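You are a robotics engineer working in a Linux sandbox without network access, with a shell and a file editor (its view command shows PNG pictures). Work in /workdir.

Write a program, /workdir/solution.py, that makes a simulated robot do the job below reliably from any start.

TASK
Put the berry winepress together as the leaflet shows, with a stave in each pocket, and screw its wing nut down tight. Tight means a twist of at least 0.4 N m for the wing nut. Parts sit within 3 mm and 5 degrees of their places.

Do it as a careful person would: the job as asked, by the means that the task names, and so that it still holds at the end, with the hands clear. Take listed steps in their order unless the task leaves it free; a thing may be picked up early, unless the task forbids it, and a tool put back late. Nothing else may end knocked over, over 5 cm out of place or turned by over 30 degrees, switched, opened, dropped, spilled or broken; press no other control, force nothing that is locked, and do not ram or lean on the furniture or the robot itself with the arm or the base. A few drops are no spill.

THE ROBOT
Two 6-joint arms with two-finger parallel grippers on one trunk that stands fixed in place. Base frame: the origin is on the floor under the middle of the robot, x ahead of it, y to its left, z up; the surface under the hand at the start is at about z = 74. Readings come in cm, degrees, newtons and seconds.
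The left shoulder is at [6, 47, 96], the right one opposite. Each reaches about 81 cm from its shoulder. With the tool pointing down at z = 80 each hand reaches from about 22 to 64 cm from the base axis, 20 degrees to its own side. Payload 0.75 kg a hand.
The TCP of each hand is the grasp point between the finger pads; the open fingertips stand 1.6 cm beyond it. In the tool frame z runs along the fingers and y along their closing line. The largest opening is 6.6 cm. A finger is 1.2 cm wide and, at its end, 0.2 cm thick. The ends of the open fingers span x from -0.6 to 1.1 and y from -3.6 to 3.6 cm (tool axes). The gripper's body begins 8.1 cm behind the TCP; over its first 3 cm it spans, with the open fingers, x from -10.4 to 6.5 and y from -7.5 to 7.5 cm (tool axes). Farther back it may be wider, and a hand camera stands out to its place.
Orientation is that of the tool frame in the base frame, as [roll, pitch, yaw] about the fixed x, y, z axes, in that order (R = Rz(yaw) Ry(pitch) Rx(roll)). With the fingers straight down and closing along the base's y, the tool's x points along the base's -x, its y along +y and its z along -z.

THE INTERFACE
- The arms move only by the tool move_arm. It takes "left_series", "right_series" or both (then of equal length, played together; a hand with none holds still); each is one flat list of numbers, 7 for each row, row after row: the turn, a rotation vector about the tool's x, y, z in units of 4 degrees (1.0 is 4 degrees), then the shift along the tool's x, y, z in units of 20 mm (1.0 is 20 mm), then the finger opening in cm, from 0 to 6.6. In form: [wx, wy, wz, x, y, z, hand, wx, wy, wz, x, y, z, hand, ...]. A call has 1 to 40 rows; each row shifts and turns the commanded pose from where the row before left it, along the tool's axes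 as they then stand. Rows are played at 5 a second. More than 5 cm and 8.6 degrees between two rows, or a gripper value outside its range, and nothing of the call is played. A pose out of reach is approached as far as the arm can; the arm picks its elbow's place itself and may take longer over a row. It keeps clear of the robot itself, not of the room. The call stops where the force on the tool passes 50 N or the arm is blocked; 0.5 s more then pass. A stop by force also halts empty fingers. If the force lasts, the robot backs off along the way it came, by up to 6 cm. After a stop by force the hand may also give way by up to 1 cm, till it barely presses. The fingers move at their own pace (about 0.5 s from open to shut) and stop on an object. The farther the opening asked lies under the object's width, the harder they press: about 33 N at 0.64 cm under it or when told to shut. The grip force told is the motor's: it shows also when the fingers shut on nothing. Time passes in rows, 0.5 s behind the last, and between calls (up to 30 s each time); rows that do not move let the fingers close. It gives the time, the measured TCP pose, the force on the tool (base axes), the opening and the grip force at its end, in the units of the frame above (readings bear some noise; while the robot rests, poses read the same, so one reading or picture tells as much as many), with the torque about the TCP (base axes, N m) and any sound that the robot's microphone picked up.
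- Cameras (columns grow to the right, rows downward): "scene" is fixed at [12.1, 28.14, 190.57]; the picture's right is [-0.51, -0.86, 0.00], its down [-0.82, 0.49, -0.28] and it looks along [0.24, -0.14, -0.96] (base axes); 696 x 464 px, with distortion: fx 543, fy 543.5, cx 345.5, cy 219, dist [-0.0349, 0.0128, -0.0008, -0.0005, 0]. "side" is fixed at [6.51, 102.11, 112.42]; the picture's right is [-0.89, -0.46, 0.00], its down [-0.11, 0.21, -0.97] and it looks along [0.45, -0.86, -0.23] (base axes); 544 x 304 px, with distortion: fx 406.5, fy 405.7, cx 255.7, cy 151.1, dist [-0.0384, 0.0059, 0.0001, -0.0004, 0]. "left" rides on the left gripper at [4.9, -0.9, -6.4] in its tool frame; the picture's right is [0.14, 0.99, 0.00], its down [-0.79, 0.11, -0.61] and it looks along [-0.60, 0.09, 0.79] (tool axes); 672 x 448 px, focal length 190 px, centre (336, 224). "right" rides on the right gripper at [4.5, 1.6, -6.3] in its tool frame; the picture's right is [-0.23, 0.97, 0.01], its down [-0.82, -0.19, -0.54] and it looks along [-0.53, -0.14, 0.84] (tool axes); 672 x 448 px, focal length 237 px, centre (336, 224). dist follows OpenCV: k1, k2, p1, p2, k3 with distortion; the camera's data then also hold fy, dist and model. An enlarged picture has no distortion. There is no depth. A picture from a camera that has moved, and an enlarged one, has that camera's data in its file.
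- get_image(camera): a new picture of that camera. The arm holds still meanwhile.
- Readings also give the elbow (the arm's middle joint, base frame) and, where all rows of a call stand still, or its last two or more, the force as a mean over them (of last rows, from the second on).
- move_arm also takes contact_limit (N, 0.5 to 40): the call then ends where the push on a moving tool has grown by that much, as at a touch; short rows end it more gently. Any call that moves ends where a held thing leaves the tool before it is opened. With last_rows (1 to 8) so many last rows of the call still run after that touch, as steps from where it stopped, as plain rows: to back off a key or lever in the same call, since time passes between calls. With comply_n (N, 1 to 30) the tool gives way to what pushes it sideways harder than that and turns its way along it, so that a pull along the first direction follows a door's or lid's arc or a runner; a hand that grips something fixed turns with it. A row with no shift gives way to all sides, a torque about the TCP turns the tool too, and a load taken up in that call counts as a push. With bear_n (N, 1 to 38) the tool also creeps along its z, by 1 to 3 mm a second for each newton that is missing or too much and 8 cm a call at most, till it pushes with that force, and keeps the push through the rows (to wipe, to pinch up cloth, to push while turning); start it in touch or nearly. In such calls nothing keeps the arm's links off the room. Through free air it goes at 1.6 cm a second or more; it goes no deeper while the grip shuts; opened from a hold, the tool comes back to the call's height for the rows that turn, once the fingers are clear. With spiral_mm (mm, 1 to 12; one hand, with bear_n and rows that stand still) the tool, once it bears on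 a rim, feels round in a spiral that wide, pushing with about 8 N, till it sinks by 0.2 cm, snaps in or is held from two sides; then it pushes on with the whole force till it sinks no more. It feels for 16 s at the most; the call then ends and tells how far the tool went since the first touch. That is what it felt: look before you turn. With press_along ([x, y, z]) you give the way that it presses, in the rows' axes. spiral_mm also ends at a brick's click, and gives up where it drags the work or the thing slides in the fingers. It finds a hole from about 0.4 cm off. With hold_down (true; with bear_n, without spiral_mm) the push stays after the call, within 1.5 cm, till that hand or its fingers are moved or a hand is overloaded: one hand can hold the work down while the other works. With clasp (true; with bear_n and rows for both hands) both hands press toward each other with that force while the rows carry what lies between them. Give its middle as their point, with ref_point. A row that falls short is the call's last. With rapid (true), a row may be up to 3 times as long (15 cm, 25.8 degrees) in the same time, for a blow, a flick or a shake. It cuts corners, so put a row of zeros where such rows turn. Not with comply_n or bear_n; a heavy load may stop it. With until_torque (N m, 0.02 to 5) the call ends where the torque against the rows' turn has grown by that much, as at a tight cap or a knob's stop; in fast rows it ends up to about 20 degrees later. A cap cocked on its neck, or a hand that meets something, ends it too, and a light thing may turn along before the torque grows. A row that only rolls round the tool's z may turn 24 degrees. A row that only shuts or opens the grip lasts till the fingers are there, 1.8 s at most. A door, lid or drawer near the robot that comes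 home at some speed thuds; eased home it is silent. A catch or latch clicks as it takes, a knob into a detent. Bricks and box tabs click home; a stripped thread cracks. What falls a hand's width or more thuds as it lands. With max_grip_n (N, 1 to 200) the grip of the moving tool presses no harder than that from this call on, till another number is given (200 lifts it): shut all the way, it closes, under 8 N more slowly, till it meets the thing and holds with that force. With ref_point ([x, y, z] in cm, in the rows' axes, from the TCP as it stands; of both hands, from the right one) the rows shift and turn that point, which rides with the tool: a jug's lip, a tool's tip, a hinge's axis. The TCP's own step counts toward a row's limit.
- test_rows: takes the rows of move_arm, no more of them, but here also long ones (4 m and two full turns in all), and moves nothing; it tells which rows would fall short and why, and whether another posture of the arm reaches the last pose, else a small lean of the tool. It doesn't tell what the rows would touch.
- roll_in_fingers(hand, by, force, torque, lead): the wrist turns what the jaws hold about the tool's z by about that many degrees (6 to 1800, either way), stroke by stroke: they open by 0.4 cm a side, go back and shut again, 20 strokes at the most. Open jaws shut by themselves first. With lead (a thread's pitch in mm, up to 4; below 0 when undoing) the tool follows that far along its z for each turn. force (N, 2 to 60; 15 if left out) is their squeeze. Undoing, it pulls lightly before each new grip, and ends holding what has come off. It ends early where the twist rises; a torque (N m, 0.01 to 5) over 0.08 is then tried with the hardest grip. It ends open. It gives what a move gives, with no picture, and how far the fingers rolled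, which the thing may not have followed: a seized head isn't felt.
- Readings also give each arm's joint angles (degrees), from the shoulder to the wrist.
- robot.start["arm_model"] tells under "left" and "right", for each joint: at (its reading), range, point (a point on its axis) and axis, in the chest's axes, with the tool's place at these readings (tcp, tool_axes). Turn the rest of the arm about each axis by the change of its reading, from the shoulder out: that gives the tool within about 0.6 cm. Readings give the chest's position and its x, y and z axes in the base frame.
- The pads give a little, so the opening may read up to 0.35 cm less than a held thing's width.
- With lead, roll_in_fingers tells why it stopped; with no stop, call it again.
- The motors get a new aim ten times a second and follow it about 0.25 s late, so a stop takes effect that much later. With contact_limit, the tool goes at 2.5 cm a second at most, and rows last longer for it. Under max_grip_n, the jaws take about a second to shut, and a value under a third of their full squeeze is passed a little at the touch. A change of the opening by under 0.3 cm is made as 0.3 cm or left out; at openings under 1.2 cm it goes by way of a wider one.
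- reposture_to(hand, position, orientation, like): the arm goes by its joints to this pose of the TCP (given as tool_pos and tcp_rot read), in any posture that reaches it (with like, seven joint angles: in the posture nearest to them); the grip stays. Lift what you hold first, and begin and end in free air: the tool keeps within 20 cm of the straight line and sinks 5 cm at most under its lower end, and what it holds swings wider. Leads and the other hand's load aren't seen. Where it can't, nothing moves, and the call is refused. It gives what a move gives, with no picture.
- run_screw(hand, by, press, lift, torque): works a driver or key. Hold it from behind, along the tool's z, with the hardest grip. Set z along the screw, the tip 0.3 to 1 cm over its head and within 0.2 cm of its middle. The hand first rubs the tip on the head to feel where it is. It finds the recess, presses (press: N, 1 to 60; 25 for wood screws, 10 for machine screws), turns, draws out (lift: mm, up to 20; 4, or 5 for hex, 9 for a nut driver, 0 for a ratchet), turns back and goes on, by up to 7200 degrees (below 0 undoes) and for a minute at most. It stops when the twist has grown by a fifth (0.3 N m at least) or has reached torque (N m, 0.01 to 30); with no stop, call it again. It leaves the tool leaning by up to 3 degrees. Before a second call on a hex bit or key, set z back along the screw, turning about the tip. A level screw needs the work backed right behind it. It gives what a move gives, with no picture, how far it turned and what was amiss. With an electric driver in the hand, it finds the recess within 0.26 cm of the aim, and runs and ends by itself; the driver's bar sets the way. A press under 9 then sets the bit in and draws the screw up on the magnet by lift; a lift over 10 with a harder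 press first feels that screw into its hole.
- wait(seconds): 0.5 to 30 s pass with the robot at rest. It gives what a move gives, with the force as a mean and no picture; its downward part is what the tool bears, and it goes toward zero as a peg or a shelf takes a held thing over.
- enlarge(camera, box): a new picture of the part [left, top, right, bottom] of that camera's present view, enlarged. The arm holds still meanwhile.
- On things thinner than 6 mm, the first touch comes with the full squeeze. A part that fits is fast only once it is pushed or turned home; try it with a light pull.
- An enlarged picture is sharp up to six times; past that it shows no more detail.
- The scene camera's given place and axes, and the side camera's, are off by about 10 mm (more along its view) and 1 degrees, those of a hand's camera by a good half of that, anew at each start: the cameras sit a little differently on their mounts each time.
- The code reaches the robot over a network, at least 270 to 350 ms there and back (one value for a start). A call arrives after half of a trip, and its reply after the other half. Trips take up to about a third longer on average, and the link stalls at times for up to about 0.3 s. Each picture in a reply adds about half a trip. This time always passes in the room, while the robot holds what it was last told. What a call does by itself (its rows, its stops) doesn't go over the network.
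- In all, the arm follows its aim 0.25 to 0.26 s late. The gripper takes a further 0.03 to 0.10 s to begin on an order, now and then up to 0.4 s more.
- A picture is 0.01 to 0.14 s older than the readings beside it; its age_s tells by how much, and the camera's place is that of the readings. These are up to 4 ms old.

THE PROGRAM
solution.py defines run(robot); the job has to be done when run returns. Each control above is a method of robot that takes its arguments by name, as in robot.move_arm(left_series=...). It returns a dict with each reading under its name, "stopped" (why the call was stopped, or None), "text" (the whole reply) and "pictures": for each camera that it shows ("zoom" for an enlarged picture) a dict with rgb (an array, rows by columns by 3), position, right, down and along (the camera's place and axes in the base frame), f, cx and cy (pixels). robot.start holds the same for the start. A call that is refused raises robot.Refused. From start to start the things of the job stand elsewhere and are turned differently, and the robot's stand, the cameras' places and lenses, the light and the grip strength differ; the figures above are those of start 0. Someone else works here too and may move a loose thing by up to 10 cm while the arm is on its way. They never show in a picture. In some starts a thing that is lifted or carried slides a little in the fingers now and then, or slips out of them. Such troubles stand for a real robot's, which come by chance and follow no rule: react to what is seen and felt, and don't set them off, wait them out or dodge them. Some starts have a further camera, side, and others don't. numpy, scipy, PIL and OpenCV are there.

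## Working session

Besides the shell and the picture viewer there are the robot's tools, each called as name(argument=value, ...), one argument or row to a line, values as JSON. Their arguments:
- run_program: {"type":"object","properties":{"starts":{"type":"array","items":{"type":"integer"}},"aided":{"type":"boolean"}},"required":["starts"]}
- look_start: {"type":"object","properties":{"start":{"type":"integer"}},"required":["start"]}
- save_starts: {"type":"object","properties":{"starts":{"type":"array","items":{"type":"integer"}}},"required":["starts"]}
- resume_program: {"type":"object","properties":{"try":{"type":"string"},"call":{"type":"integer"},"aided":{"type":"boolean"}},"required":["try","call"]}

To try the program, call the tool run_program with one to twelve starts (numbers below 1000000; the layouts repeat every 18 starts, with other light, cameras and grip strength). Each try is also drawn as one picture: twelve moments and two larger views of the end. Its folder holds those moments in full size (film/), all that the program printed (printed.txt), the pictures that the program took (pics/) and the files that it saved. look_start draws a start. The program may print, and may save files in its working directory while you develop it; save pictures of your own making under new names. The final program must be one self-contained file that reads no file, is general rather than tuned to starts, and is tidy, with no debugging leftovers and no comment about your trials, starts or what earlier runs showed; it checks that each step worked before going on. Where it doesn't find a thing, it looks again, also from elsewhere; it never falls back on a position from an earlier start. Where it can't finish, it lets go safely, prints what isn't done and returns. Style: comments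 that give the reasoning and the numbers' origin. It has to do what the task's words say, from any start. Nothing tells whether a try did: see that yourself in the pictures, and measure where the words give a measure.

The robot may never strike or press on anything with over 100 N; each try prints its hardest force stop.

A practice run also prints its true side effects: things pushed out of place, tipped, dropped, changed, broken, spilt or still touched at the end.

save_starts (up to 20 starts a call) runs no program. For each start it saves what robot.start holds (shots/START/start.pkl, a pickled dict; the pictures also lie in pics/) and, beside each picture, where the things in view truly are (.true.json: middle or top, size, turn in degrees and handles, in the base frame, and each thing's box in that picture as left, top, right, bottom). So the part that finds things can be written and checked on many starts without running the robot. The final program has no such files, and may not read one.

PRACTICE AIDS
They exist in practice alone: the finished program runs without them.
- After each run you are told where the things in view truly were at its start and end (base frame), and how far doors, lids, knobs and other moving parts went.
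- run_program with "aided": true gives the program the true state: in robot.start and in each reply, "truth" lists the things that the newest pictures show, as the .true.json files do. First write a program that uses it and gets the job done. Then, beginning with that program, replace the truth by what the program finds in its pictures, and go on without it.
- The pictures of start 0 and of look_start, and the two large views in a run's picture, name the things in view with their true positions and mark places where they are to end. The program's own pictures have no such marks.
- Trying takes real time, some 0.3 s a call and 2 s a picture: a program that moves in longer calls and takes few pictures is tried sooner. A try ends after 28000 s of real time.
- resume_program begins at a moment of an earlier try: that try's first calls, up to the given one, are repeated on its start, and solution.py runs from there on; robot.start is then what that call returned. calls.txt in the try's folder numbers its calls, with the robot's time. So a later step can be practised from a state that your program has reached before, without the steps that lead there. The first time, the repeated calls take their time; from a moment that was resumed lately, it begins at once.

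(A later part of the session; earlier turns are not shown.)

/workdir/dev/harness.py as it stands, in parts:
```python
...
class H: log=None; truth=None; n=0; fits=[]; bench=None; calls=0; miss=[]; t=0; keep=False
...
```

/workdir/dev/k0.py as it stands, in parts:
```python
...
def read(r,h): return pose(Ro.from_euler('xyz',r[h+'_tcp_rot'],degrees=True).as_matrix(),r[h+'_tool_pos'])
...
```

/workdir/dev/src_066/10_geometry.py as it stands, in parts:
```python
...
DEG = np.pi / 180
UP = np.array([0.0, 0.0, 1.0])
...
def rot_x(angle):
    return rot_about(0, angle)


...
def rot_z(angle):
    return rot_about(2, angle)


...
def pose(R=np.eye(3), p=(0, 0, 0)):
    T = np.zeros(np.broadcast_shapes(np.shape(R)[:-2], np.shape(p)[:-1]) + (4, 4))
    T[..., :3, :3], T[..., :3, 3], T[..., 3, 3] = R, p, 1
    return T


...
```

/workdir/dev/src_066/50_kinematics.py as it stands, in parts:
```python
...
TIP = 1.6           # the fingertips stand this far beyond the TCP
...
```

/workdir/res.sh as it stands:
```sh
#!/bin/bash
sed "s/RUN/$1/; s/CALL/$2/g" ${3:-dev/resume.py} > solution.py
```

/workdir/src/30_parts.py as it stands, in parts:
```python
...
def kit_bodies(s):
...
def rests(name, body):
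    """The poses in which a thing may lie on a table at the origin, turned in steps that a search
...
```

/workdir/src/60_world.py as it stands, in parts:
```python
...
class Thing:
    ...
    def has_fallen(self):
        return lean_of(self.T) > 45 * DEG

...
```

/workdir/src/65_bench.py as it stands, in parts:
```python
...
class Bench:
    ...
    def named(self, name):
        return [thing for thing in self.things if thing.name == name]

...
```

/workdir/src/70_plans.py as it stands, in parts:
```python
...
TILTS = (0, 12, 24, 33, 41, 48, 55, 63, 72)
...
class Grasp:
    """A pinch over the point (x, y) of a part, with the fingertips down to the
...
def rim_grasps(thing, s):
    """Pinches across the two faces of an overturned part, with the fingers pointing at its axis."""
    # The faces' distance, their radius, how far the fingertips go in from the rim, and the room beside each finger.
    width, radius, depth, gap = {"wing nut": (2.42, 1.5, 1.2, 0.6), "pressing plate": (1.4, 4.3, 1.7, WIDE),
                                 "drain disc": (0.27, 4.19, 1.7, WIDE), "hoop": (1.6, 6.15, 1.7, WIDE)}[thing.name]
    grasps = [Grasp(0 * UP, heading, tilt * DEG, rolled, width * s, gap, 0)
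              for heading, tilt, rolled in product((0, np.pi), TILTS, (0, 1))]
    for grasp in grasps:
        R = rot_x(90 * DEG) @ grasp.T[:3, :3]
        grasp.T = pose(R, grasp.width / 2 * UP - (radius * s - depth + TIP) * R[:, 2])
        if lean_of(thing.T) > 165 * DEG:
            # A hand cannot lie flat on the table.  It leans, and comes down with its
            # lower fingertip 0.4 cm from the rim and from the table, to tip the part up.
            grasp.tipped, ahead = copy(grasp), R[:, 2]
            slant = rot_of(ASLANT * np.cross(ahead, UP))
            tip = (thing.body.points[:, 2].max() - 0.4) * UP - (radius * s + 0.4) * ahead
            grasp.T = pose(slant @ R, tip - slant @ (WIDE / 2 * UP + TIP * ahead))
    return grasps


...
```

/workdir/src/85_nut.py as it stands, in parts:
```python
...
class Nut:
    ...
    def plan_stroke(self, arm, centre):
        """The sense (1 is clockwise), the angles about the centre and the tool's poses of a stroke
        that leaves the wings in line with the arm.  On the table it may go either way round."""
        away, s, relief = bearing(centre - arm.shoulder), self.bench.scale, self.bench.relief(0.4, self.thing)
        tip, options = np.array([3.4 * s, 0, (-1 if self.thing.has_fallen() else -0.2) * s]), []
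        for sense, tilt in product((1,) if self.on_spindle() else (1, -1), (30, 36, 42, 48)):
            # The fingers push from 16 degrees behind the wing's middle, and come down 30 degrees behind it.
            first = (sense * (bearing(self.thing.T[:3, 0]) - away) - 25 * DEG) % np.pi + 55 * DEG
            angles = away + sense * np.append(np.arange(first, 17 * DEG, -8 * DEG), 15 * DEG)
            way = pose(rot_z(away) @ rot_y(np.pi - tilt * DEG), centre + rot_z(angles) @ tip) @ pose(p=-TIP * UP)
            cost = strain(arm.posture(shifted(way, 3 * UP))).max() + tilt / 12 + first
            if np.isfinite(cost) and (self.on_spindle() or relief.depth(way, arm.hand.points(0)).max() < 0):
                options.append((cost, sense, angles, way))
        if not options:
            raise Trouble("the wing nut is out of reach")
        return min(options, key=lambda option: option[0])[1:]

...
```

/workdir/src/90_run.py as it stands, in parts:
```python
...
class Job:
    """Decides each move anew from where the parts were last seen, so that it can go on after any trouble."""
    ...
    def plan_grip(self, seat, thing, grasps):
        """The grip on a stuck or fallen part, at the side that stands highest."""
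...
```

```bash
cd /workdir && cat src/55_arm.py src/65_bench.py
```

```text
# --------------------------------------------------------------------------
# The robot: its readings, its cameras and its two arms.
# --------------------------------------------------------------------------

WIDE = 6.6          # the largest opening


class Trouble(Exception):
    """A step did not work."""


def camera_pose(picture):
    u, _, v = np.linalg.svd(np.stack([picture["right"], picture["down"], picture["along"]], 1))
    return pose(u @ v, picture["position"])


class Link:
    """The robot with its newest readings."""

    def __init__(self, robot):
        self.robot, self.reading = robot, robot.start

    def call(self, control, **arguments):
        try:
            self.reading = getattr(self.robot, control)(**arguments)
        except self.robot.Refused as refusal:
            raise Trouble(f"{control} was refused: {refusal}")
        trace("call", control, arguments, self.reading)
        return self.reading

    def picture(self, camera, T, points=None):
        """A picture of the points by the camera at T, or of all that it sees.  It is
        always an enlarged one, as these have no distortion."""
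        lens = self.robot.start["pictures"][camera]
        size = np.array(lens["rgb"].shape[1::-1])
        middle, half = size / 2, size / 2
        if points is not None:
            x = apply(inv(T), points)
            pixels = np.clip(x[:, :2] / np.maximum(x[:, 2:], 0.5) * lens["f"] + [lens["cx"], lens["cy"]], 0, size)
            half = half * max((np.ptp(pixels, axis=0) / size).max(), 1 / 6)     # sharp up to six times
            middle = np.clip((pixels.min(0) + pixels.max(0)) / 2, half, size - half)
        frame = np.r_[middle - half, middle + half].round().astype(int).tolist()
        reply = self.robot.enlarge(camera=camera, box=frame)
        trace("picture", camera, reply)
        return reply["pictures"]["zoom"]


class FixedCamera:
    """The scene camera.  Its given pose is corrected once the base is surveyed."""

    def __init__(self, link, name):
        self.link, self.name = link, name
        self.T = camera_pose(link.robot.start["pictures"][name])

    def view(self, points=None):
        return View(self.link.picture(self.name, self.T, points), self.T)


class Hand:
    """The gripper's shape in the tool frame.  The fingers taper evenly from the
    body, whose spans are given, to their tips; all else is drawn generously."""

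    def __init__(self, camera):
        def section(side, z):
            back = TIP - z
            return box((-0.6 - 0.28 * back, 0.9 + 0.24 * back), (0, side * (0.2 + 0.43 * back)), [z])

        stations = ((TIP, 0.0, 0.2), (0.0, -3.0, 0.4), (-3.0, -8.1, 0.8))
        self.fingers, points, sides = {}, [], []
        for side in (-1, 1):
            self.fingers[side] = Body(Block(np.vstack([section(side, TIP), section(side, -8.1)]), BLACK))
            for front, back, spacing in stations:
                points.append(skin(np.vstack([section(side, front), section(side, back)]), spacing))
                sides += [side] * len(points[-1])
        lens = camera + box(*[(-1.3, 1.3)] * 3)
        bulk = [box((-3.6, 3.6), (-7.8, 7.8), (-11, -7.8)), box((-4, 4), (-4.5, 4.5), (-24, -11)),
                box((-12.3, -4), (-3, 3), (-15, -8)), np.vstack([lens, lens + [-1, 0, -4]])]
        self.body = Body(*(Block(corners, BLACK) for corners in bulk))
        self.shut = np.vstack(points + [skin(corners, 1.0) for corners in bulk])
        self.spread = np.outer(np.r_[sides, np.zeros(len(self.shut) - len(sides))], [0, 0.5, 0])

    def points(self, opening):
        return self.shut + opening * self.spread

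    def bodies(self, T, opening):
        return [(self.body, T)] + [(f, T @ pose(p=(0, side * opening / 2, 0))) for side, f in self.fingers.items()]


class Arm:
    """An arm with its hand camera.  Poses are true ones, joint angles are as read;
    errors holds what lies between them: six offsets of the joints, then a twist
    of the camera on its mount and one of the shoulder."""

    def __init__(self, link, name):
        self.link, self.name, self.shoulder = link, name, SHOULDERS[name]
        self.mount = inv(self.read_pose()) @ camera_pose(link.robot.start["pictures"][name])
        self.hand = Hand(self.mount[:3, 3])
        self.errors = np.zeros(18)
        self.opening, self.load, self.grasp = WIDE, None, None
        self.hold = None        # the load's pose in the tool frame
        self.correction = None  # of the camera's pose, while the arm stays where it was measured
        self.forget_command()

    def reading(self, what):
        return self.link.reading[f"{self.name}_{what}"]

    def read_pose(self):
        roll, pitch, yaw = np.array(self.reading("tcp_rot")) * DEG
        return pose(rot_z(yaw) @ rot_y(pitch) @ rot_x(roll), self.reading("tool_pos"))

    def width(self):
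        return self.reading("grip_width")

    def has_lost_load(self):
        return self.load is not None and self.width() < self.grasp.width / 2

    def joints(self, read_pose=None):
        return inverse(shifted(self.read_pose() if read_pose is None else read_pose, -self.shoulder))

    def tool(self, q=None):
        q = self.joints() if q is None else q
        return shifted(twist(self.errors[12:]) @ forward(q + self.errors[:6]), self.shoulder)

    def camera(self, q=None):
        return self.tool(q) @ twist(self.errors[6:12]) @ self.mount

    def posture(self, T):
        return inverse(inv(twist(self.errors[12:])) @ shifted(T, -self.shoulder)) - self.errors[:6]

    def points(self):
        """Points on the hand and its load, in the tool frame."""
        if self.load is None:
            return self.hand.points(self.opening)
        return np.vstack([self.hand.points(self.width()), apply(self.hold, self.load.points())])

    def view(self, points=None):
        picture = self.link.picture(self.name, self.camera(), points)
        q = self.joints(camera_pose(picture) @ inv(self.mount))
        return View(picture, self.camera(q) if self.correction is None else self.correction @ self.camera(q), q)

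    def forget_command(self):
        """Rows add to a commanded pose that is never told.  At the start and after a
        stop, the reading is the best guess for it."""
        self.command, self.goal = self.read_pose(), self.joints()
        self.side, self.trim, self.anchored = np.zeros(6), np.zeros((2, 6)), False

    def anchor(self):
        """Makes the commanded pose known again.  For free air only."""
        self.forget_command()
        T = shifted(forward(self.goal + lead(self.goal, 0)), self.shoulder)
        angles = Rotation.from_matrix(T[:3, :3]).as_euler("xyz", degrees=True)
        self.link.call("reposture_to", hand=self.name, position=T[:3, 3].tolist(), orientation=angles.tolist())
        self.command, self.anchored = T, True

    def rows_to(self, T):
        """Rows from the commanded pose to T.  The robot rounds each to 0.01 cm and
        0.01 degrees; doing so here keeps the remainders from adding up."""
        rows = []
        for step in between(self.command, T, 2.1)[1:]:
            x = untwist(inv(self.command) @ step)
            shift, turn = x[:3].round(2), (x[3:] / DEG).round(2)
            self.command = self.command @ twist(np.r_[shift, turn * DEG])
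            rows.append([*turn / 4, *shift / 2, self.opening])
        return rows

    def send(self, rows):
        for first in range(0, len(rows), 40):
            series = np.ravel(rows[first:first + 40]).tolist()
            stopped = self.link.call("move_arm", **{self.name + "_series": series})["stopped"]
            if stopped:
                self.forget_command()
                raise Trouble(stopped.split(";")[0])
            if self.has_lost_load():
                raise Trouble(f"the {self.load.name} slipped out of the fingers")

    def follow(self, postures, push=0.0):
        """Moves through the postures, with the lead that friction and sag ask for."""
        rows, self.goal, self.correction = [], self.joints(), None
        for q in postures:
            # A joint counts as turned round once it is to go back by 0.2 degrees, its scatter at rest.
            self.side, self.goal = np.clip(self.side + (q - self.goal) / (0.1 * DEG), -1, 1), q
            aim = q + lead(q, self.side, push) + self.trim[0] + self.side * self.trim[1]
            rows += self.rows_to(shifted(forward(aim), self.shoulder))
        self.send(rows + [[0] * 6 + [self.opening]])

    def line(self, T, step=1.0):
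        """Moves straight to T, by step cm a row."""
        postures = self.posture(between(self.tool(self.goal), T, step)[1:])
        if leeway(postures).min() < min(leeway(self.goal), 0) - 4 * DEG:
            raise Trouble(f"the {self.name} arm does not reach")
        self.follow(postures)

    def miss(self, T, point=(0, 0, 0)):
        """Where a point of the tool frame is, from where it would be with the tool at T."""
        return apply(self.tool(), point) - apply(T, point)

    def settle(self, T, point=(0, 0, 0), within=0.16):
        """Trims the aim in free air until the point is where T puts it.  Misses of up
        to 0.2 cm are mostly the scatter of a move, and hardly count toward the trim."""
        for _ in range(5):
            miss = norm(self.miss(T, point) * [1, 1, 0.5])
            trace("miss", self.miss(T, point))
            if miss < within:
                break
            if miss > 1:
                raise Trouble(f"something is in the {self.name} hand's way")
            share = max(0.6 * (1 - (0.16 / miss) ** 2), 0.15)
            self.trim += share / 2 * (self.goal - self.joints()) * [np.ones(6), self.side]
            self.follow([self.goal])

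    def fingers(self, opening):
        """Opens or shuts the fingers, and gives the width that they came to."""
        self.opening = float(np.clip(opening, 0, WIDE))
        self.send([[0] * 6 + [self.opening]] * 3)
        return self.width()
# --------------------------------------------------------------------------
# The bench: what stands where, and how the arms get about.
# --------------------------------------------------------------------------

FOLDED = np.array([0, -55, 125, 0, 95, 0]) * DEG     # an arm drawn up over its shoulder, out of the pictures
BERTH = 1.6         # the room that a travelling hand keeps; it strays 1 cm from its way at most

# A thing shows 60 to 90 % of its edges against the table, and half of them against
# other things; a wrong fit finds less than a quarter.
SURE, FOUND, SEEN = 0.65, 0.45, 0.3
NEAR = (24, 16, 12, 8, 5, 3, 2, 2)      # how far to look for edges in close-ups, in pixels


def surroundings(body, T, margin):
    """The corners of a box round a body, for a camera to frame."""
    return apply(T, box(*zip(body.points.min(0) - margin, body.points.max(0) + margin)))


def perched(view, body, fit, others):
    """A clearly better fit for a body that has fallen onto something and lies higher or aslant; else None.
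    With its edge on a rack or on another part, it lies some 1.3 cm higher and leans by 10 to 30 degrees."""
    if fit.score > SURE or body.radius > TRAY_RADIUS:       # racks and the base do not fall
        return None
    centre, eye, fits = apply(fit.T, body.centre), view.T[:3, 3], []
    if all(norm(apply(T, other.points) - centre).min() > body.radius + 2 for other, T in others):
        return None     # there is nothing to lie on
    slack = about(pose(p=body.centre), [1, 1, 1, 0.3, 0.3, 0.2])
    leans = [(1.3, rot_of(18 * DEG * axis)) for axis in rot_z(np.arange(0, 360, 45) * DEG)[:, 0]]
    for rise, R in [*product((-1.3, 0, 1.3), [np.eye(3)]), *leans]:
        T = pose(R, centre + rise * (eye - centre) / (eye - centre)[2]) @ shifted(fit.T, -centre)
        fits.append(refine([view], body, sweep(view, body, T, 2, others, 9)[1], slack, others, NEAR))
    best = max(fits, key=lambda fit: fit.score)
    trace("fit", "perched", [view], body, best, others)
    # So much freedom betters any fit by up to 0.2, and makes a body that is mostly hidden fit nearly anything.
    best.score -= 0.2
    return best if best.score > max(fit.score, FOUND - 0.1) and best.count > 2 * FEW else None


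def tumbled(views, thing, middle, relief, others):
    """The best fit for a part that lies anyhow on other things, within the tray's radius of a middle.
    The first view looks down and picks from many ways to lie; the rest then tell the height."""
    body, dice, eye = thing.body, np.random.default_rng(0), views[0].T[:3, 3]
    poses = np.vstack([dice.choice(side, 400) for side in rests(thing.name, body)])
    places = middle + dice.uniform(-TRAY_RADIUS, TRAY_RADIUS, (len(poses), 3))
    poses = pose(Rotation.from_rotvec(dice.normal(0, 15 * DEG, places.shape)).as_matrix(), places) @ poses
    poses = shifted(poses, relief.depth(poses, body.points)[:, None] * UP)
    starts = sorted((sweep(views[0], body, T, 3, others, 10) for T in poses), key=lambda start: -start[0])
    slack = about(pose(p=body.centre), [2, 2, 2, 0.4, 0.4, 0.4])
    fits = sorted((refine(views[:1], body, T, slack, others, NEAR) for _, T in starts[:40]), key=Fit.found)
    rises = np.arange(-4, 2.1, 1.5)
    starts = [shifted(fit.T, rise * unit(eye - fit.T[:3, 3])) for fit in fits[-8:] for rise in rises]
    return max((refine(views, body, T, slack, others, NEAR[:2] + NEAR) for T in starts), key=Fit.found)


class Bench:
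    """The table with all that is known to stand on it, the cameras and the arms."""

    def __init__(self, robot):
        self.link = Link(robot)
        self.scene = FixedCamera(self.link, "scene")
        self.arms = [Arm(self.link, name) for name in SHOULDERS]
        self.scale, self.kit, self.table = 1.0, kit_bodies(1.0), 74.0       # until they are measured
        self.things, self.base, self.chart = [], None, None
        trace("bench", self)

    def add(self, name, T):
        self.things.append(Thing(name, self.kit[name], T))
        return self.things[-1]

    def named(self, name):
        return [thing for thing in self.things if thing.name == name]

    def other(self, arm):
        return self.arms[arm is self.arms[0]]

    def standing(self, *without):
        """The things whose place is known and that no hand holds."""
        absent = [*without] + [arm.load for arm in self.arms]
        return [thing for thing in self.things if thing.T is not None and thing not in absent]

    def relief(self, margin, *without):
        return Relief(self.standing(*without), self.table, margin)

    def scenery(self, view, *without):
        """All that may hide a thing from a view, or lie behind it."""
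        bodies = [(thing.body, thing.T) for thing in self.standing(*without)]
        for arm in self.arms:
            own = norm(arm.camera()[:3, 3] - view.T[:3, 3]) < 3
            bodies += arm.hand.bodies(arm.tool(), arm.width())[int(own):]
            if arm.load not in (None, *without):
                bodies.append((arm.load.body, arm.tool() @ arm.hold))
        return bodies

    def travel(self, arm, q, margin=BERTH):
        """Goes to a posture by the joints, over the lowest arch that keeps the margin from everything."""
        if norm(q - arm.goal) < 0.1 * DEG:
            return
        relief, points, ways = self.relief(margin), arm.points(), []
        for lift, tuck in ((0, 0), (5, 0), (10, 0), (15, 10), (20, 0), (30, 25), (35, 10), (50, 40), (70, 60)):
            ends = [np.clip(end + np.array([0, -lift, tuck, 0, 0, 0]) * DEG, LOWEST, HIGHEST) for end in (arm.goal, q)]
            corners = [arm.goal, *ends, q]
            # 2.5 degrees of the big joints move the hand by 3 cm a row.
            way = np.vstack([np.linspace(a, b, int(norm((b - a) / DEG / [2.5, 2.5, 4, 8, 8, 8])) + 2)[1:]
                             for a, b in zip(corners, corners[1:])])
            depths = np.maximum(relief.depth(arm.tool(way), points) + margin, 0)
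            ways.append((depths.sum() + lift / 100, way))       # a high arch must gain some millimetres
            if not depths.any():
                break
        trace("travel", arm, min(w[0] for w in ways), len(ways), len(way))
        if not arm.anchored:
            arm.anchor()
        arm.trim[:] = 0
        arm.follow(min(ways, key=lambda way: way[0])[1])

    def fold(self):
        for arm in self.arms:
            self.travel(arm, FOLDED)

    def spots(self, thing):
        """Free places on the table for a thing, spread over the room between the robot and
        the press.  They have 1.5 cm of room all round, and 3.5 cm where that is to be had."""
        places = self.chart.places
        free = cv2.medianBlur(self.chart.top.astype(np.uint8), 5)
        free[self.relief(CELL).depth(pose(p=places), [0.1 * UP]) > 0] = 0
        room = cv2.distanceTransform(free, cv2.DIST_L2, 5) * Chart.STEP - norm(thing.body.points[:, :2]).max()
        grid, cramped = places[room > 1.5], 4 * np.maximum(3.5 - room[room > 1.5], 0)
        wishes = box((32, 46), (-40, -20, -8, 0, 8, 20, 40), [self.table])
        spots = grid[np.unique((norm(grid - wishes[:, None]) + cramped).argmin(1))]
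        if thing.name in ROUND_PARTS:
            return [Place(pose(p=spot), 24) for spot in spots]
        return [Place(pose(rot_z(yaw * DEG), spot), 2) for spot in spots for yaw in range(0, 180, 30)]

    # ---- finding things ----------------------------------------------------

    def lookouts(self):
        """The cameras to search with: the scene camera, then each hand's from two places high over the table."""
        self.fold()
        yield self.scene
        for arm, place in product(self.arms, ([28, 14, 112], [30, 42, 112])):
            self.travel(self.other(arm), FOLDED)
            place = place * np.sign(arm.shoulder)
            heading = bearing(place - arm.shoulder) / 2
            self.travel(arm, arm.posture(pose(rot_z(heading) @ rot_y(165 * DEG), place)))
            arm.fingers(WIDE)
            yield arm

    def examine(self, camera, body, T, turns):
        """Fits a body that lies on the table near T to a close-up."""
        view = camera.view(surroundings(body, T, 2.5))
        others = self.scenery(view)
        middle = pose(p=apply(T, body.centre))
        starts = [sweep(view, body, middle @ pose(rot_z(a)) @ inv(middle) @ T, 1.8, others, 9) for a in turns]
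        starts = [max(starts[k:k + 3], key=lambda start: start[0])[1] for k in range(0, len(starts), 3)]
        fits = [refine([view], body, S, about(inv(S) @ middle, [4, 4, 4, 0.01, 0.01, 0.2]), others) for S in starts]
        fit = max(fits, key=lambda fit: fit.score)
        trace("fit", "examine", [view], body, fit, others)
        # From its wrong side a flat part has the same outline, but at the wrong height.
        if body.radius < TRAY_RADIUS and abs(apply(fit.T, body.centre)[2] - middle[2, 3]) > 2.5 * norm(fit.spread):
            fit.score -= 0.25
        higher = perched(view, body, fit, others)
        if higher:
            return higher
        # One view tells the distance poorly, so the body goes along the line of sight to the table.
        eye, sight = view.T[:3, 3], apply(fit.T, body.centre) - view.T[:3, 3]
        place = eye + sight * (middle[2, 3] - eye[2]) / sight[2]
        fit.T = pose(rot_z(yaw_of(fit.T @ inv(T))), place) @ pose(T[:3, :3]) @ pose(p=-body.centre)
        return fit

    def search(self, name, body=None, nests=()):
        """The fit for a thing that is none of the known ones, in one of the nests or on the table.
        Its pose is None if nothing fits."""
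        body, best = body or self.kit[name], Fit(None)
        # The chart leaves a thing's turn open by so many degrees.
        widest = {"rack": 30, "wing nut": 30, "base": 54}.get(name, 90)
        for camera in self.lookouts():
            view = camera.view()
            chart = Chart(view, self.table, self.scenery(view))
            for T in chain(nests, *(chart.candidates(body, poses, 6) for poses in rests(name, body))):
                turns = [0] if name in ROUND_PARTS and lean_of(T) < DEG else np.arange(-widest, widest + 1, 6) * DEG
                best = max(best, self.examine(camera, body, T, turns), key=lambda fit: fit.score)
                if best.score > SURE:
                    break
            if best.score > FOUND:
                break
        return best if best.score > SEEN else Fit(None)

    def survey(self):
        """Finds everything.  A loose part that is not found now is searched again at its turn."""
        self.fold()
        self.things = []
        leaflet = self.add("leaflet", Chart(self.scene.view(), self.table).leaflet())
        self.base = self.add("base", self.search("base").T)
        if self.base.T is None:
            raise Trouble("the base of the press is not to be seen")
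        self.calibrate()
        self.add("spout", self.base.T)
        view = self.scene.view()
        leaflet.T = Chart(view, self.table).leaflet()
        slots = slot_poses(self.scale)
        for _ in range(2):
            rack = self.add("rack", self.search("rack", loaded_rack_body(self.scale, slots)).T)
            for slot in slots:
                self.add("stave", None if rack.T is None else rack.T @ slot)
        for name in LOOSE_PARTS:
            self.add(name, self.search(name).T)
        self.chart = Chart(view, self.table, [(thing.body, thing.T) for thing in self.standing()])

    # ---- calibration -------------------------------------------------------

    def viewpoints(self, arm, count):
        """Postures, as unlike as can be, from which the hand's camera sees the base past the fingers."""
        spread = np.random.default_rng(0).uniform(-1, 1, (6, 30000))
        target = apply(self.base.T, DECK * UP)
        heading = bearing(target - arm.shoulder)
        R = rot_z(heading + 70 * DEG * spread[0]) @ rot_y((152 + 28 * spread[1]) * DEG) @ rot_z(np.pi * spread[2])
        # Every part is lower than the spindle; 5 cm above it leaves room for what the readings may err.
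        T = pose(R, target + (spread[3:].T * [13, 16, 4] + [-9, 0, 22]) @ rot_z(heading).T)
        sight = (inv(T @ arm.mount) @ np.r_[target, 1])[:, :3]
        x, y = sight[:, :2].T / np.maximum(sight[:, 2], 1e-3)
        T = T[(leeway(arm.posture(T)) > 10 * DEG) & (np.abs(x) < 0.6) & (np.abs(y + 0.42) < 0.27)][:500]
        points = arm.hand.points(WIDE)[::3]
        clear = (self.relief(7).depth(T, points) < -4) & (apply(T, points)[..., 2].min(1) > self.table + 19)
        postures = arm.posture(T[clear])
        unlike = norm((postures[:, None] - postures) / postures.std(0))
        chosen = [0]
        while len(chosen) < count:
            chosen.append(unlike[chosen].min(0).argmax())
        return sorted(postures[chosen], key=lambda q: q[5])

    def sight_base(self, arm):
        """The joint angles, and the base's pose in the frame of the hand's camera."""
        body = self.base.body
        view = arm.view(surroundings(body, self.base.T, 2))
        others = self.scenery(view, self.base)
        sight = self.base.T[:3, 3] - view.T[:3, 3]
        starts = [sweep(view, body, shifted(self.base.T, share * sight), 5.5, others, 17) for share in (-0.1, 0, 0.1)]
        T = max(starts, key=lambda start: start[0])[1]
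        fit = refine([view], body, T, [1.5, 1.5, 1.5, 0.08, 0.08, 0.1], others, (20, 16, 12, 8, 8, 5, 5, 3, 2, 2))
        trace("fit", "calib", [view], body, fit, others)
        return (arm, view.q, inv(view.T) @ fit.T) if fit.score > FOUND else None

    def calibrate(self):
        """The readings err by several degrees.  Views of the bolted base from many
        postures give the errors of both arms, the base's pose and the kit's size."""
        sightings = []
        for arm in self.arms:
            for q in self.viewpoints(arm, 12):
                self.travel(arm, q, 4)
                sightings.append(self.sight_base(arm))
            self.fold()
        sightings = [sighting for sighting in sightings if sighting]
        if any(sum(sighting[0] is arm for sighting in sightings) < 7 for arm in self.arms):
            raise Trouble("the hands' cameras do not make out the base")
        # What the errors may be: the offsets grow toward the light wrist, the mount is off by 0.6 cm and degrees.
        usual = np.tile(np.r_[0.01, 0.02, 0.02, 0.04, 0.04, 0.05, np.repeat([0.6, 0.01, 0.2, 0.005], 3)], 2)

        def misfit(x):
            self.arms[0].errors, self.arms[1].errors = x[5:].reshape(2, -1)
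            deck = pose(rot_z(x[3]), x[:3] + DECK * UP)
            seen = [arm.camera(q) @ pose(T[:3, :3], x[4] * T[:3, 3]) @ pose(p=DECK * UP) for arm, q, T in sightings]
            gaps = untwist(inv(deck) @ seen) / np.repeat([0.02, 0.06 * DEG], 3)      # the scatter of a good view
            return np.r_[(gaps / (1 + (norm(gaps)[:, None] / 6) ** 2) ** 0.25).ravel(), x[5:] / usual]

        x = least_squares(misfit, np.r_[self.base.T[:3, 3], yaw_of(self.base.T), 1, np.zeros(36)], x_scale="jac").x
        left_over = np.median(np.abs(misfit(x)[:-36]))
        trace("calibrated", x, left_over, len(sightings))
        if left_over > 3:
            raise Trouble("the views of the base do not agree")
        self.scale, self.table, self.base.T = x[4], x[2], pose(rot_z(x[3]), x[:3])
        self.kit = kit_bodies(self.scale)
        for thing in self.things:
            thing.body = self.kit[thing.name]
        self.scene.T = self.correction(self.scene, 5) @ self.scene.T

    def correction(self, camera, span):
        """The motion, of span cm at most, that makes a camera see the base where it was surveyed."""
        body, T = self.base.body, self.base.T
        view = camera.view(surroundings(body, T, span))
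        others = self.scenery(view, self.base)
        slack = about(inv(T) @ view.T, np.repeat([span / 4, span / 250], 3))
        fit = refine([view], body, sweep(view, body, T, span, others)[1], slack, others, prior=T)
        trace("fit", "anchor", [view], body, fit, others)
        return T @ inv(fit.T) if fit.score > SEEN else np.eye(4)
```

```bash
cd /workdir && cat dev/harness.py dev/resume.py dev/full.py sm.sh seg.sh | head -190
```

```text
# development wrapper: runs src with a trace that logs and draws
import sys; sys.path.insert(0,'/workdir/dev')
import dv, time, traceback
from dv import *
class H: log=None; truth=None; n=0; fits=[]; bench=None; calls=0; miss=[]; t=0; keep=False
def say(*a):
    if H.log is None: H.log=open('trace.txt','w')
    if H.miss: m=H.miss; H.miss=[]; say('   settle',len(m),m[0],m[-1])
    print('[%d]'%H.calls,*a,file=H.log,flush=True)
def trace(kind,*a):
    if kind=='picture':
        H.calls+=1
        if a[1].get('truth'): H.truth=a[1]['truth']
    elif kind=='call':
        H.calls+=1; r=a[2]; H.t=r['time_s']
        extra=[l for l in r['text'].split('\n') if not l.startswith(('left_','right_','time_s','chest','left joints','right joints','stops so far'))]
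        if r['stopped'] or extra: say('!!',a[0],extra,[r[h+'_force'] for h in SHOULDERS])
    elif kind=='fit':
        tag,views,body,fit,others=a; H.n+=1; os.makedirs('fits',exist_ok=True)
        name=([k for k,b in H.bench.kit.items() if b is body]+['?'])[0]
        say('  fit',H.n,tag,name,'%.2f'%fit.score,fit.count,fit.T[:3,3],'yaw %.1f lean %.1f'%(yaw_of(fit.T)/DEG,lean_of(fit.T)/DEG),'sd',fit.spread[:3])
        ims=[cv2.resize(draw(v,body,fit.T,others,txt='%d %s %.2f'%(H.n,tag,fit.score)),(672,448)) for v in views]
        cv2.imwrite('fits/%03d.jpg'%H.n,np.hstack(ims)[...,::-1])
        if H.keep: pickle.dump(dict(tag=tag,name=name,body=body,s=H.bench.scale,T=fit.T,others=others,views=[(dict(rgb=v.rgb,f=v.f,cx=v.middle[0]+.5,cy=v.middle[1]+.5),v.T,v.q) for v in views]),open('fits/%03d.pkl'%H.n,'wb'))
    elif kind=='miss': H.miss.append(a[0])
    elif kind=='candidate': pass
    elif kind=='bench': H.bench=a[0]
    elif kind=='grasp': a[0].tag=a[1]
    elif kind=='travel':
        if a[1]>0: say('  travel',a[0].name,'crowding %.1f'%a[1],a[2:])
    elif kind=='calibrated':
        x=a[0]; say('calibrated',x[:3],'yaw %.1f scale %.4f left %.2f n %d'%(x[3]/DEG,x[4],a[1],a[2]))
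        for e in x[5:].reshape(2,-1): say('   ',e[:6]/DEG,e[6:9],e[9:12]/DEG,e[12:15],e[15:]/DEG)
    elif kind=='state': H.bench=a[0].bench; save_state(None)
    elif kind=='TROUBLE' and not isinstance(a[0],Trouble): say('TROUBLE Error',traceback.format_exc())
    elif kind=='END': judge(a[0])
    else: say(kind,*a)
def judge(J):
    b=J.bench; b.scene.view(); out=[]; ds=[]
    for t in H.truth or []:
        if t['name'] in J.seats:
            c=b.kit[t['name']].centre; ds.append((t,min((t['centre']-apply(s.T,c) for s in J.seats[t['name']]),key=norm)))
    if not ds: return say('END t',H.t,J.steps_left())
    m=np.median([d for t,d in ds if t['name']!='stave' and norm(d)<2]or[0],0)
    for t,d in ds:
        tilt=min(t['tilt'],180-t['tilt'])
        if norm(d-m)>.2 or tilt>3: out.append('%s %.2f %d'%(t['name'],norm(d-m),tilt))
    say('END t',H.t,J.steps_left(),len(ds),m,out)
dv.trace=trace
def save_state(job):
    b=H.bench; robot=b.link.robot; b.link.robot=None; rd=b.link.reading; b.link.reading=None
    pt=[(t,t.patch,t.mapped_at) for t in b.things]
    for t in b.things: t.patch=t.mapped_at=None
    if getattr(b,'chart',None): b.chart.rgb=b.chart.looks=None
    os.makedirs('states',exist_ok=True); pickle.dump((job,b,robot.start['pictures'],H.calls),open('states/%d.pkl'%H.calls,'wb'))
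    for t,p,m in pt: t.patch,t.mapped_at=p,m
    b.link.robot=robot; b.link.reading=rd; say('state saved at t',H.t)
def upgrade(b):
    c=b.chart; c.top=c.bare|widened(np.isfinite(cast([(t.body,t.T) for t in b.standing()],c.eye,c.places.reshape(-1,3)-c.eye)[0]).reshape(c.bare.shape),2)
def load_state(robot,path):
    job,b,pics,H.calls=pickle.load(open(path,'rb')); robot.start['pictures']=pics
    b.link.robot=robot; b.link.reading=robot.wait(seconds=.5); H.calls+=1; H.bench=b
    b.kit=kit_bodies(b.scale)
    for t in b.things: t.body=b.kit[t.name]
    for a in b.arms: a.hand=Hand(a.mount[:3,3]); a.trim=np.zeros((2,6)); a.correction=None
    if not hasattr(b.chart,'top'):
        import glob; b0=pickle.load(open(min(glob.glob(os.path.dirname(path)+'/*.pkl'),key=lambda p:int(os.path.basename(p)[:-4])),'rb'))[1]; upgrade(b0); b.chart=b0.chart; b.add('spout',b.base.T)
    return job
def guarded(f):
    def run(robot):
        try: f(robot)
        except Exception: say(traceback.format_exc()); print('EXC',traceback.format_exc()[-150:])
    return run
H.drop_at=None
def with_drops(when):
    """when(thing) gives the delay after which a lifted thing is let slip, or None"""
    send0,lift0=Arm.send,Fitter.lift
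    def lift(self,arm):
        d=when(arm.load); H.drop_at=None if d is None else H.t+d
        lift0(self,arm)
    def send(self,rows):
        if self.load is not None and H.drop_at is not None:
            k=max(int((H.drop_at-H.t-.5)/.2),0)
            if k<len(rows):
                H.drop_at=None; w=min(self.width()+.7,WIDE); rows=rows+[[0]*7]*2
                rows=rows[:k]+[r[:6]+[w] for r in rows[k:k+2]]+[[0]*6+[w]]*3
                self.link.call('move_arm',**{self.name+'_series':np.ravel(rows).tolist()})
                say('INJECT',self.load.name,(self.tool()@self.hold)[:3,3]); self.forget_command(); self.opening=w
                self.grasp=copy(self.grasp); self.grasp.width=99
                raise Trouble('injected')
        send0(self,rows)
    Arm.send,Fitter.lift=send,lift
def true_of(name,b):
    return [t for t in H.truth if t['name']==name]
import sys; sys.path.insert(0,'/workdir/dev')
from harness import *
@guarded
def run(robot):
    load_state(robot,'/workdir/runs/RUN/states/CALL.pkl'); J=Job(H.bench); J.work(); J.withdraw(); judge(J)
import sys; sys.path.insert(0,'/workdir/dev')
from harness import *
run=guarded(dv.run)
#!/bin/bash
for d in runs/$1*; do echo "== $d"; grep -E "TROUBLE|!!|PRESS|END|Error|crowding ([2-9]|[1-9][0-9])|PLAN.*\] *$" $d/trace.txt | grep -v '!!.*held thing' | cut -c1-130 | head -12; echo $(grep -B1 "  twist" $d/trace.txt | cut -d']' -f2) n=$(grep -c torque $d/trace.txt) $(grep -A40 "  twist" $d/trace.txt | grep -B1 "nut height" | grep -v fit| cut -d']' -f2) $(grep torque $d/trace.txt | tail -1); done
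#!/bin/bash
# trace lines of RUN between calls A and B
awk -F'[][]' -v a=$2 -v b=$3 '$2>=a && $2<=b' runs/$1/trace.txt | grep -v "anchor base" | cut -c1-${4:-150}
```

```bash
cd /workdir && cat > dev/t_nut132.py <<'EOF'
from harness import *
import harness; harness.say=lambda *a: None
job,b,pics,_=pickle.load(open('/workdir/runs/066_start135/states/678.pkl','rb')); b.kit=kit_bodies(b.scale); H.bench=b
J=Job(b); name='wing nut'; th=b.named(name)[0]; s=b.scale
def rg(depth,gap):
    grasps = [Grasp(0 * UP, heading, tilt * DEG, rolled, 2.42 * s, gap, 0) for heading, tilt, rolled in product((0, np.pi), TILTS, (0, 1))]
    for grasp in grasps:
        R = rot_x(90 * DEG) @ grasp.T[:3, :3]
        grasp.T = pose(R, grasp.width / 2 * UP - (1.5 * s - depth + TIP) * R[:, 2])
    return grasps
for depth,gap in ((1.2,0.6),(1.2,1.1),(1.0,1.0),(1.0,1.2),(0.9,1.0),(0.8,0.9)):
  for side in (1,3):
    out=[]
    for p in ([69,-36],[45,-32],[60,20],[36,22]):
        row=''
        for yaw in range(0,360,30):
            th.T=pose(rot_z(yaw*DEG),np.r_[p,b.table])@rests(name,th.body)[side][0]
            m=J.plan_grip(J.seats[name][0],th,rg(depth,gap)); row+=m.arm.name[0] if np.isfinite(m.cost) else '.'
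        out.append(row)
    print(depth,gap,side,*out)
EOF
cd dev && timeout 550 python t_nut132.py | head -20
```

```text
1.2 0.6 1 rrr..rrrr..r rrrrrrrrrrrr ll.lllll.lll llllllllllll
1.2 0.6 3 ............ ............ ............ ............
1.2 1.1 1 rrr..rrrr..r rrrrrrrrrrrr ll.lllll.lll llllllllllll
1.2 1.1 3 ............ r..r..r..r.. l..l........ l..l.....l..
1.0 1.0 1 rrr..rrrr..r rrrrrrrrrrrr ll.lllll.lll llllllllllll
1.0 1.0 3 .rrrrrr..... rrrrrrrrrrrr llllll.....l lllll..lllll
1.0 1.2 1 rrr..rrrr..r rrrrrrrrrrrr ll.lllll.lll llllllllllll
1.0 1.2 3 .rrrrrr..... rrrrrrrrrrrr llllll.....l lllll..lllll
0.9 1.0 1 rrr..rrrr..r rrrrrrrrrrrr ll.lllll.lll llllllllllll
0.9 1.0 3 .rrrrrr..... rrrrrrrrrrrr llllll.....l lllll..lllll
0.8 0.9 1 rrr..rrrr..r rrrrrrrrrrrr ll.lllll.lll llllllllllll
0.8 0.9 3 rrrrrrr..... rrrrrrrrrrrr lllllll....l lllll..lllll
```

```bash
cd /workdir && python - <<'EOF'
import re
p='src/70_plans.py'; t=open(p).read()
t=t.replace('"wing nut": (2.42, 1.5, 1.2, 0.6)','"wing nut": (2.42, 1.5, 1.0, 1.1)')
open(p,'w').write(t)
p='src/85_nut.py'; t=open(p).read()
t=t.replace("""        tip, options = np.array([3.4 * s, 0, (-1 if self.thing.has_fallen() else -0.2) * s]), []
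""","""        height = self.bench.table + 0.5 - centre[2] if self.thing.has_fallen() else -0.2 * s
        tip, options = np.array([3.4 * s, 0, height]), []
""")
open(p,'w').write(t)
EOF
./seg.sh 066_start136 520 560 | head -30; ./res.sh 066_start136 536; sed -n '528,540p' runs/066_start136/calls.txt | cut -c1-150
```

```text
[524]   fit 134 look hoop 0.74 754 [55.24 -1.93 84.71] yaw 172.1 lean 0.2 sd [0.03 0.04 0.03]
[524]   sits [ 0.01  0.02 -0.02  0.02  0.03 -0.18]
[524] state saved at t 1255.3
[524] PLAN pressing plate 0 3.4 right (0, 41, 0, 3.4, 0) 
[524]   travel right crowding 0.0 (9, 88)
[526]   fit 135 take pressing plate 0.80 216 [37.97 -1.32 75.12] yaw 120.0 lean 0.0 sd [0.05 0.04 0.04]
[526]   moved by [ 0.01  0.03 -0.02 -0.   -0.   -0.  ]
[526]   travel right crowding 0.0 (9, 65)
[530]    settle 2 [-0.06  0.06  0.13] [-0.06  0.   -0.02]
[530]   gripped 3.33 3.41 [0.07 0.11 0.  ]
[532]   travel right crowding 0.0 (9, 75)
[533] !! move_arm ['stopped in row 14 (right hand): the held thing left the tool; the commanded pose is now the measured one'] [[-1.8, -0.1, 0.1], [-7
[533] TROUBLE stopped in row 14 (right hand): the held thing left the tool
[536] state saved at t 1287.8
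[542]   fit 136 examine pressing plate 0.26 132 [55.04 -1.15 81.41] yaw -7.7 lean 0.0 sd [0.09 0.31 1.22]
[542]   fit 137 perched pressing plate 0.48 160 [54.92 -1.24 81.45] yaw -7.7 lean 6.9 sd [0.07 0.32 0.8 ]
[543]   fit 138 examine pressing plate 0.67 264 [39.83  0.51 77.12] yaw -0.0 lean 0.0 sd [0.06 0.08 0.3 ]
[543] PLAN pressing plate 0 3.7 right (0, 33, 0, 3.4, 0) 
[549]   fit 140 take pressing plate 0.08 259 [39.98  1.51 75.15] yaw 105.0 lean 0.0 sd [0.07 0.08 0.1 ]
[549]   fit 141 perched pressing plate 0.60 252 [39.81  0.51 77.11] yaw 105.0 lean 0.1 sd [0.05 0.04 0.05]
[549]   moved by [ 0.38 -0.31  1.98 -0.   -0.    0.  ]
[549] state saved at t 1331.3
[549] PLAN pressing plate 0 3.7 right (0, 33, 0, 3.4, 0) 
[551]   fit 142 take pressing plate 0.63 257 [39.81  0.52 77.12] yaw 105.0 lean 0.1 sd [0.04 0.04 0.05]
[551]   fit 143 perched pressing plate 0.63 257 [39.81  0.52 77.12] yaw 105.0 lean 0.1 sd [0.05 0.04 0.05]
[551]   moved by [ 0.01 -0.    0.01  0.    0.   -0.  ]
[557]    settle 5 [0.01 0.08 0.22] [0.01 0.02 0.13]
[557]   gripped 0.0 3.41 [0.07 0.04 0.14]
[558] TROUBLE the fingers missed the pressing plate
528 1270.2 s move_arm
529 1272.3 s move_arm
530 1274.0 s move_arm
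531 1276.3 s move_arm
532 1278.4 s move_arm
533 1283.0 s move_arm
534 1284.5 s move_arm
535 1286.0 s move_arm
536 1287.8 s move_arm
537 1294.5 s move_arm
538 1295.6 s reposture_to
539 1304.6 s move_arm
540 1307.3 s move_arm
```

resume_program(
  try="066_start136",
  call=536,
  aided=true,
)

```text
start 136: the program ran to its end; ended at 2095 s after 401 calls; force stops 0; side effects: none; picture: runs/067_start136/film.png
truly, at the start (base frame, cm): stave middle [37.7, 29.5, 79.5], turned 84.0 degrees; stave middle [37.3, 25.7, 79.5], turned 84.0 degrees; stave middle [37.0, 21.9, 79.5], turned 84.0 degrees; stave middle [36.6, 18.1, 79.5], turned 84.0 degrees; stave middle [36.2, 14.4, 79.5], turned 84.0 degrees; stave middle [37.0, -11.9, 79.5], turned 77.0 degrees; stave middle [36.1, -15.6, 79.5], turned 77.0 degrees; stave middle [35.3, -19.3, 79.5], turned 77.0 degrees; stave middle [34.4, -23.0, 79.5], turned 77.0 degrees; stave middle [33.6, -26.7, 79.5], turned 77.0 degrees; drain disc middle [66.0, -15.6, 75.8], turned -133.0 degrees; pressing plate middle [38.3, -1.5, 76.7], turned -6.0 degrees; spacer block middle [57.7, 33.5, 76.2], turned 100.0 degrees; thrust collar middle [59.6, -32.5, 75.5], turned 14.0 degrees; hoop middle [54.4, 15.1, 76.7], turned 150.0 degrees; wing nut middle [39.2, -42.5, 76.6], turned -179.0 degrees
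truly, at the end (base frame, cm): stave middle [58.7, 1.4, 82.0], turned -44.0 degrees; stave middle [50.7, -2.9, 82.0], turned -80.0 degrees; stave middle [56.1, 2.7, 82.0], turned -8.0 degrees; stave middle [52.1, -5.5, 82.0], turned 136.0 degrees; stave middle [59.7, -4.1, 82.0], turned 64.0 degrees; stave middle [60.1, -1.2, 82.0], turned 100.0 degrees; stave middle [54.7, -6.7, 82.0], turned -8.0 degrees; stave middle [57.6, -6.2, 82.0], turned -152.0 degrees; stave middle [51.1, 0.0, 82.0], turned -116.0 degrees; stave middle [53.2, 2.1, 82.0], turned -152.0 degrees; drain disc middle [55.4, -2.1, 81.2], turned -67.0 degrees; pressing plate middle [55.4, -2.0, 83.7], turned 165.0 degrees; spacer block middle [55.4, -2.0, 86.7], turned 156.0 degrees; thrust collar middle [55.4, -1.9, 88.5], turned -13.0 degrees; hoop middle [55.4, -2.1, 86.3], turned 82.0 degrees; wing nut middle [55.4, -2.0, 90.6], turned -66.0 degrees
```

```bash
cd /workdir && ./seg.sh 067_start136 536 600 | head -60
```

```text
[537] state saved at t 0
[543]   fit 1 examine pressing plate 0.21 131 [55.04 -1.13 81.49] yaw -7.7 lean 0.0 sd [0.09 0.33 1.28]
[543]   fit 2 perched pressing plate 0.46 160 [54.92 -1.21 81.55] yaw -7.7 lean 7.0 sd [0.07 0.32 0.79]
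[544]   fit 3 examine pressing plate 0.67 264 [39.83  0.51 77.13] yaw -0.0 lean 0.0 sd [0.06 0.08 0.29]
[544]   fit 4 perched pressing plate 0.81 186 [39.77  0.37 76.96] yaw -0.0 lean 11.3 sd [0.05 0.05 0.31]
[545]   fit 5 examine pressing plate 0.05 272 [36.95 -2.97 75.69] yaw 0.0 lean 0.0 sd [0.22 0.4  1.65]
[545]   fit 6 perched pressing plate 0.05 266 [36.8  -2.5  77.01] yaw 0.0 lean 1.7 sd [0.14 0.25 0.88]
[546]   fit 7 examine pressing plate 0.04 266 [41.53 -3.81 75.47] yaw 0.0 lean 0.0 sd [0.18 0.51 2.07]
[546]   fit 8 perched pressing plate 0.06 158 [42.08 -4.03 76.82] yaw -0.7 lean 15.0 sd [0.19 0.12 0.97]
[547]   fit 9 examine pressing plate 0.10 238 [ 93.4  -16.63  75.35] yaw -0.0 lean 0.0 sd [0.65 0.66 1.74]
[548]   fit 10 examine pressing plate 0.04 227 [44.64  0.15 74.97] yaw -0.0 lean 0.0 sd [0.18 0.5  2.39]
[548]   fit 11 perched pressing plate 0.08 252 [44.09  1.39 76.21] yaw -0.0 lean 15.6 sd [0.2  0.4  0.86]
[549]   fit 12 examine pressing plate 0.04 267 [35.24  0.31 75.72] yaw -0.0 lean 0.0 sd [0.25 0.41 1.89]
[550]   fit 13 examine pressing plate 0.86 204 [39.84  0.53 78.57] yaw 95.2 lean 180.0 sd [0.04 0.08 0.3 ]
[550] PRESS pressing plate 2.4 left (0, 33, 0, 1.3, 0) [-15.28   3.48  -3.51]
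[556]   fit 15 take pressing plate 0.83 178 [39.81  0.56 78.52] yaw 44.0 lean 180.0 sd [0.05 0.05 0.05]
[556]   moved by [-0.05  0.    0.03 -0.    0.   -0.  ]
[568]    settle 7 [ 0.    0.1  -0.18] [ 0.    0.16 -0.2 ]
[568]   gripped 1.26 1.33 [-0.54 -2.4   1.5 ]
[572]   fit 16 look pressing plate 0.69 362 [39.21 -1.57 83.55] yaw 16.4 lean 145.1 sd [0.04 0.04 0.05]
[572]   slid [-0.13  0.01  0.08  0.45 -1.49  0.68] 0.69 [0.04 0.04 0.05]
[572]   travel left crowding 0.2 (5, 38)
[576]   fit 17 look pressing plate 0.55 345 [46.68 20.35 81.19] yaw -16.2 lean 34.5 sd [0.05 0.07 0.03]
[576]   slid [ 0.01  0.03 -0.02 -0.67  0.2  -0.72] 0.55 [0.05 0.07 0.03]
[576]   over place: lift 4.0 fall 0.00
[581]    settle 3 [ 0.02  0.15 -0.27] [ 0.04  0.03 -0.15]
[581]   fit 18 look pressing plate 0.52 337 [46.58 20.09 77.75] yaw -15.0 lean 35.3 sd [0.05 0.08 0.03]
[581]   slid [ 0.01 -0.01 -0.06  0.41  0.02 -0.23] 0.52 [0.05 0.08 0.03]
[582]   down 0.04 [0.11 0.05 0.01] [-8.4, 11.5, 5.8]
[584]   fit 19 look pressing plate 0.45 335 [46.81 20.22 77.3 ] yaw -15.6 lean 35.2 sd [0.06 0.06 0.03]
[584]   slid [-0.02  0.01  0.16  0.48 -0.13  0.51] 0.45 [0.06 0.06 0.03]
[587] state saved at t 1399.3
[592]   fit 20 examine pressing plate 0.27 131 [55.02 -1.06 81.8 ] yaw -7.7 lean 0.0 sd [0.1  0.32 1.24]
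[592]   fit 21 perched pressing plate 0.43 170 [55.15 -0.77 83.11] yaw -6.7 lean 15.9 sd [0.19 0.2  0.87]
[593]   fit 22 examine pressing plate 0.78 210 [47.13 20.46 75.4 ] yaw -0.0 lean 0.0 sd [0.05 0.04 0.28]
[593] PLAN pressing plate 0 3.9 left (0, 48, 0, 3.4, 0) 
[599]   fit 24 take pressing plate 0.86 224 [47.1  20.52 75.14] yaw -105.0 lean 0.0 sd [0.05 0.04 0.04]
[599]   moved by [-0.06 -0.03  0.    0.   -0.    0.  ]
```

```bash
cd /workdir; ./res.sh 066_start135 678; ls runs/066_start132/states | sort -n | tail -12 | tr '\n' ' '; grep -n -E "INJECT|TRUE|TROUBLE" runs/066_start132/trace.txt | head
```

```text
385.pkl 410.pkl 434.pkl 452.pkl 485.pkl 496.pkl 508.pkl 517.pkl 529.pkl 542.pkl 555.pkl 568.pkl 55:[103] INJECT drain disc [-3.62 -0.31  1.83]
56:[104]   TRUE [(array([-18.9,  -0.5,   0.9]), 0)]
57:[104] TROUBLE injected
298:[449] INJECT hoop [-0.32  0.79  0.52]
299:[450]   TRUE [(array([ 2.6, 18.8,  1.8]), 180)]
300:[450] TROUBLE injected
332:[505] TROUBLE the fingers missed the hoop
339:[515] TROUBLE the hoop was no longer in its place
347:[527] TROUBLE the hoop was no longer in its place
355:[540] TROUBLE the hoop was no longer in its place
```

resume_program(
  try="066_start135",
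  call=678,
  aided=true,
)

```text
start 135: the program ran to its end; ended at 1673 s after 83 calls; force stops 0; side effects: none; picture: runs/068_start135/film.png
truly, at the start (base frame, cm): stave middle [34.6, 15.6, 78.9], turned 69.0 degrees; stave middle [33.3, 12.2, 78.9], turned 69.0 degrees; stave middle [32.0, 8.7, 78.9], turned 69.0 degrees; stave middle [30.7, 5.2, 78.9], turned 69.0 degrees; stave middle [29.3, 1.7, 78.9], turned 69.0 degrees; stave middle [24.3, -22.0, 78.9], turned 98.0 degrees; stave middle [24.8, -25.7, 78.9], turned 98.0 degrees; stave middle [25.3, -29.4, 78.9], turned 98.0 degrees; stave middle [25.9, -33.1, 78.9], turned 98.0 degrees; stave middle [26.4, -36.8, 78.9], turned 98.0 degrees; drain disc middle [56.2, -22.6, 75.2], turned 88.0 degrees; pressing plate middle [33.3, -10.1, 76.1], turned -1.0 degrees; spacer block middle [59.6, 28.7, 75.6], turned 128.0 degrees; thrust collar middle [40.4, -27.2, 74.9], turned -133.0 degrees; hoop middle [48.0, 8.0, 76.1], turned 13.0 degrees; wing nut middle [64.8, -51.9, 76.0], turned -14.0 degrees
truly, at the end (base frame, cm): stave middle [49.1, -6.6, 81.3], turned 141.0 degrees; stave middle [46.4, -5.6, 81.3], turned -3.0 degrees; stave middle [45.9, -14.9, 81.3], turned -3.0 degrees; stave middle [43.6, -6.3, 81.3], turned 33.0 degrees; stave middle [41.8, -8.6, 81.3], turned 69.0 degrees; stave middle [50.5, -11.9, 81.3], turned -111.0 degrees; stave middle [43.2, -13.8, 81.3], turned 140.0 degrees; stave middle [48.6, -14.1, 81.3], turned -147.0 degrees; stave middle [41.6, -11.4, 81.3], turned -75.0 degrees; stave middle [50.5, -9.0, 81.3], turned -75.0 degrees; drain disc middle [46.0, -10.2, 80.4], turned 113.0 degrees; pressing plate middle [46.1, -10.2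, 83.0], turned -77.0 degrees; spacer block middle [46.1, -10.2, 85.9], turned 55.0 degrees; thrust collar middle [46.2, -10.2, 87.6], turned -71.0 degrees; hoop middle [46.0, -10.2, 85.5], turned -92.0 degrees; wing nut middle [74.0, -36.6, 75.7], turned -78.0 degrees
A step did not work: the wing nut is out of reach.
A step did not work: the wing nut is out of reach.
A step did not work: the wing nut is out of reach.
A step did not work: the wing nut is out of reach.
A step did not work: the wing nut is out of reach.
A step did not work: the wing nut is out of reach.
A step did not work: the wing nut is out of reach.
A step did not work: the wing nut is out of reach.
```

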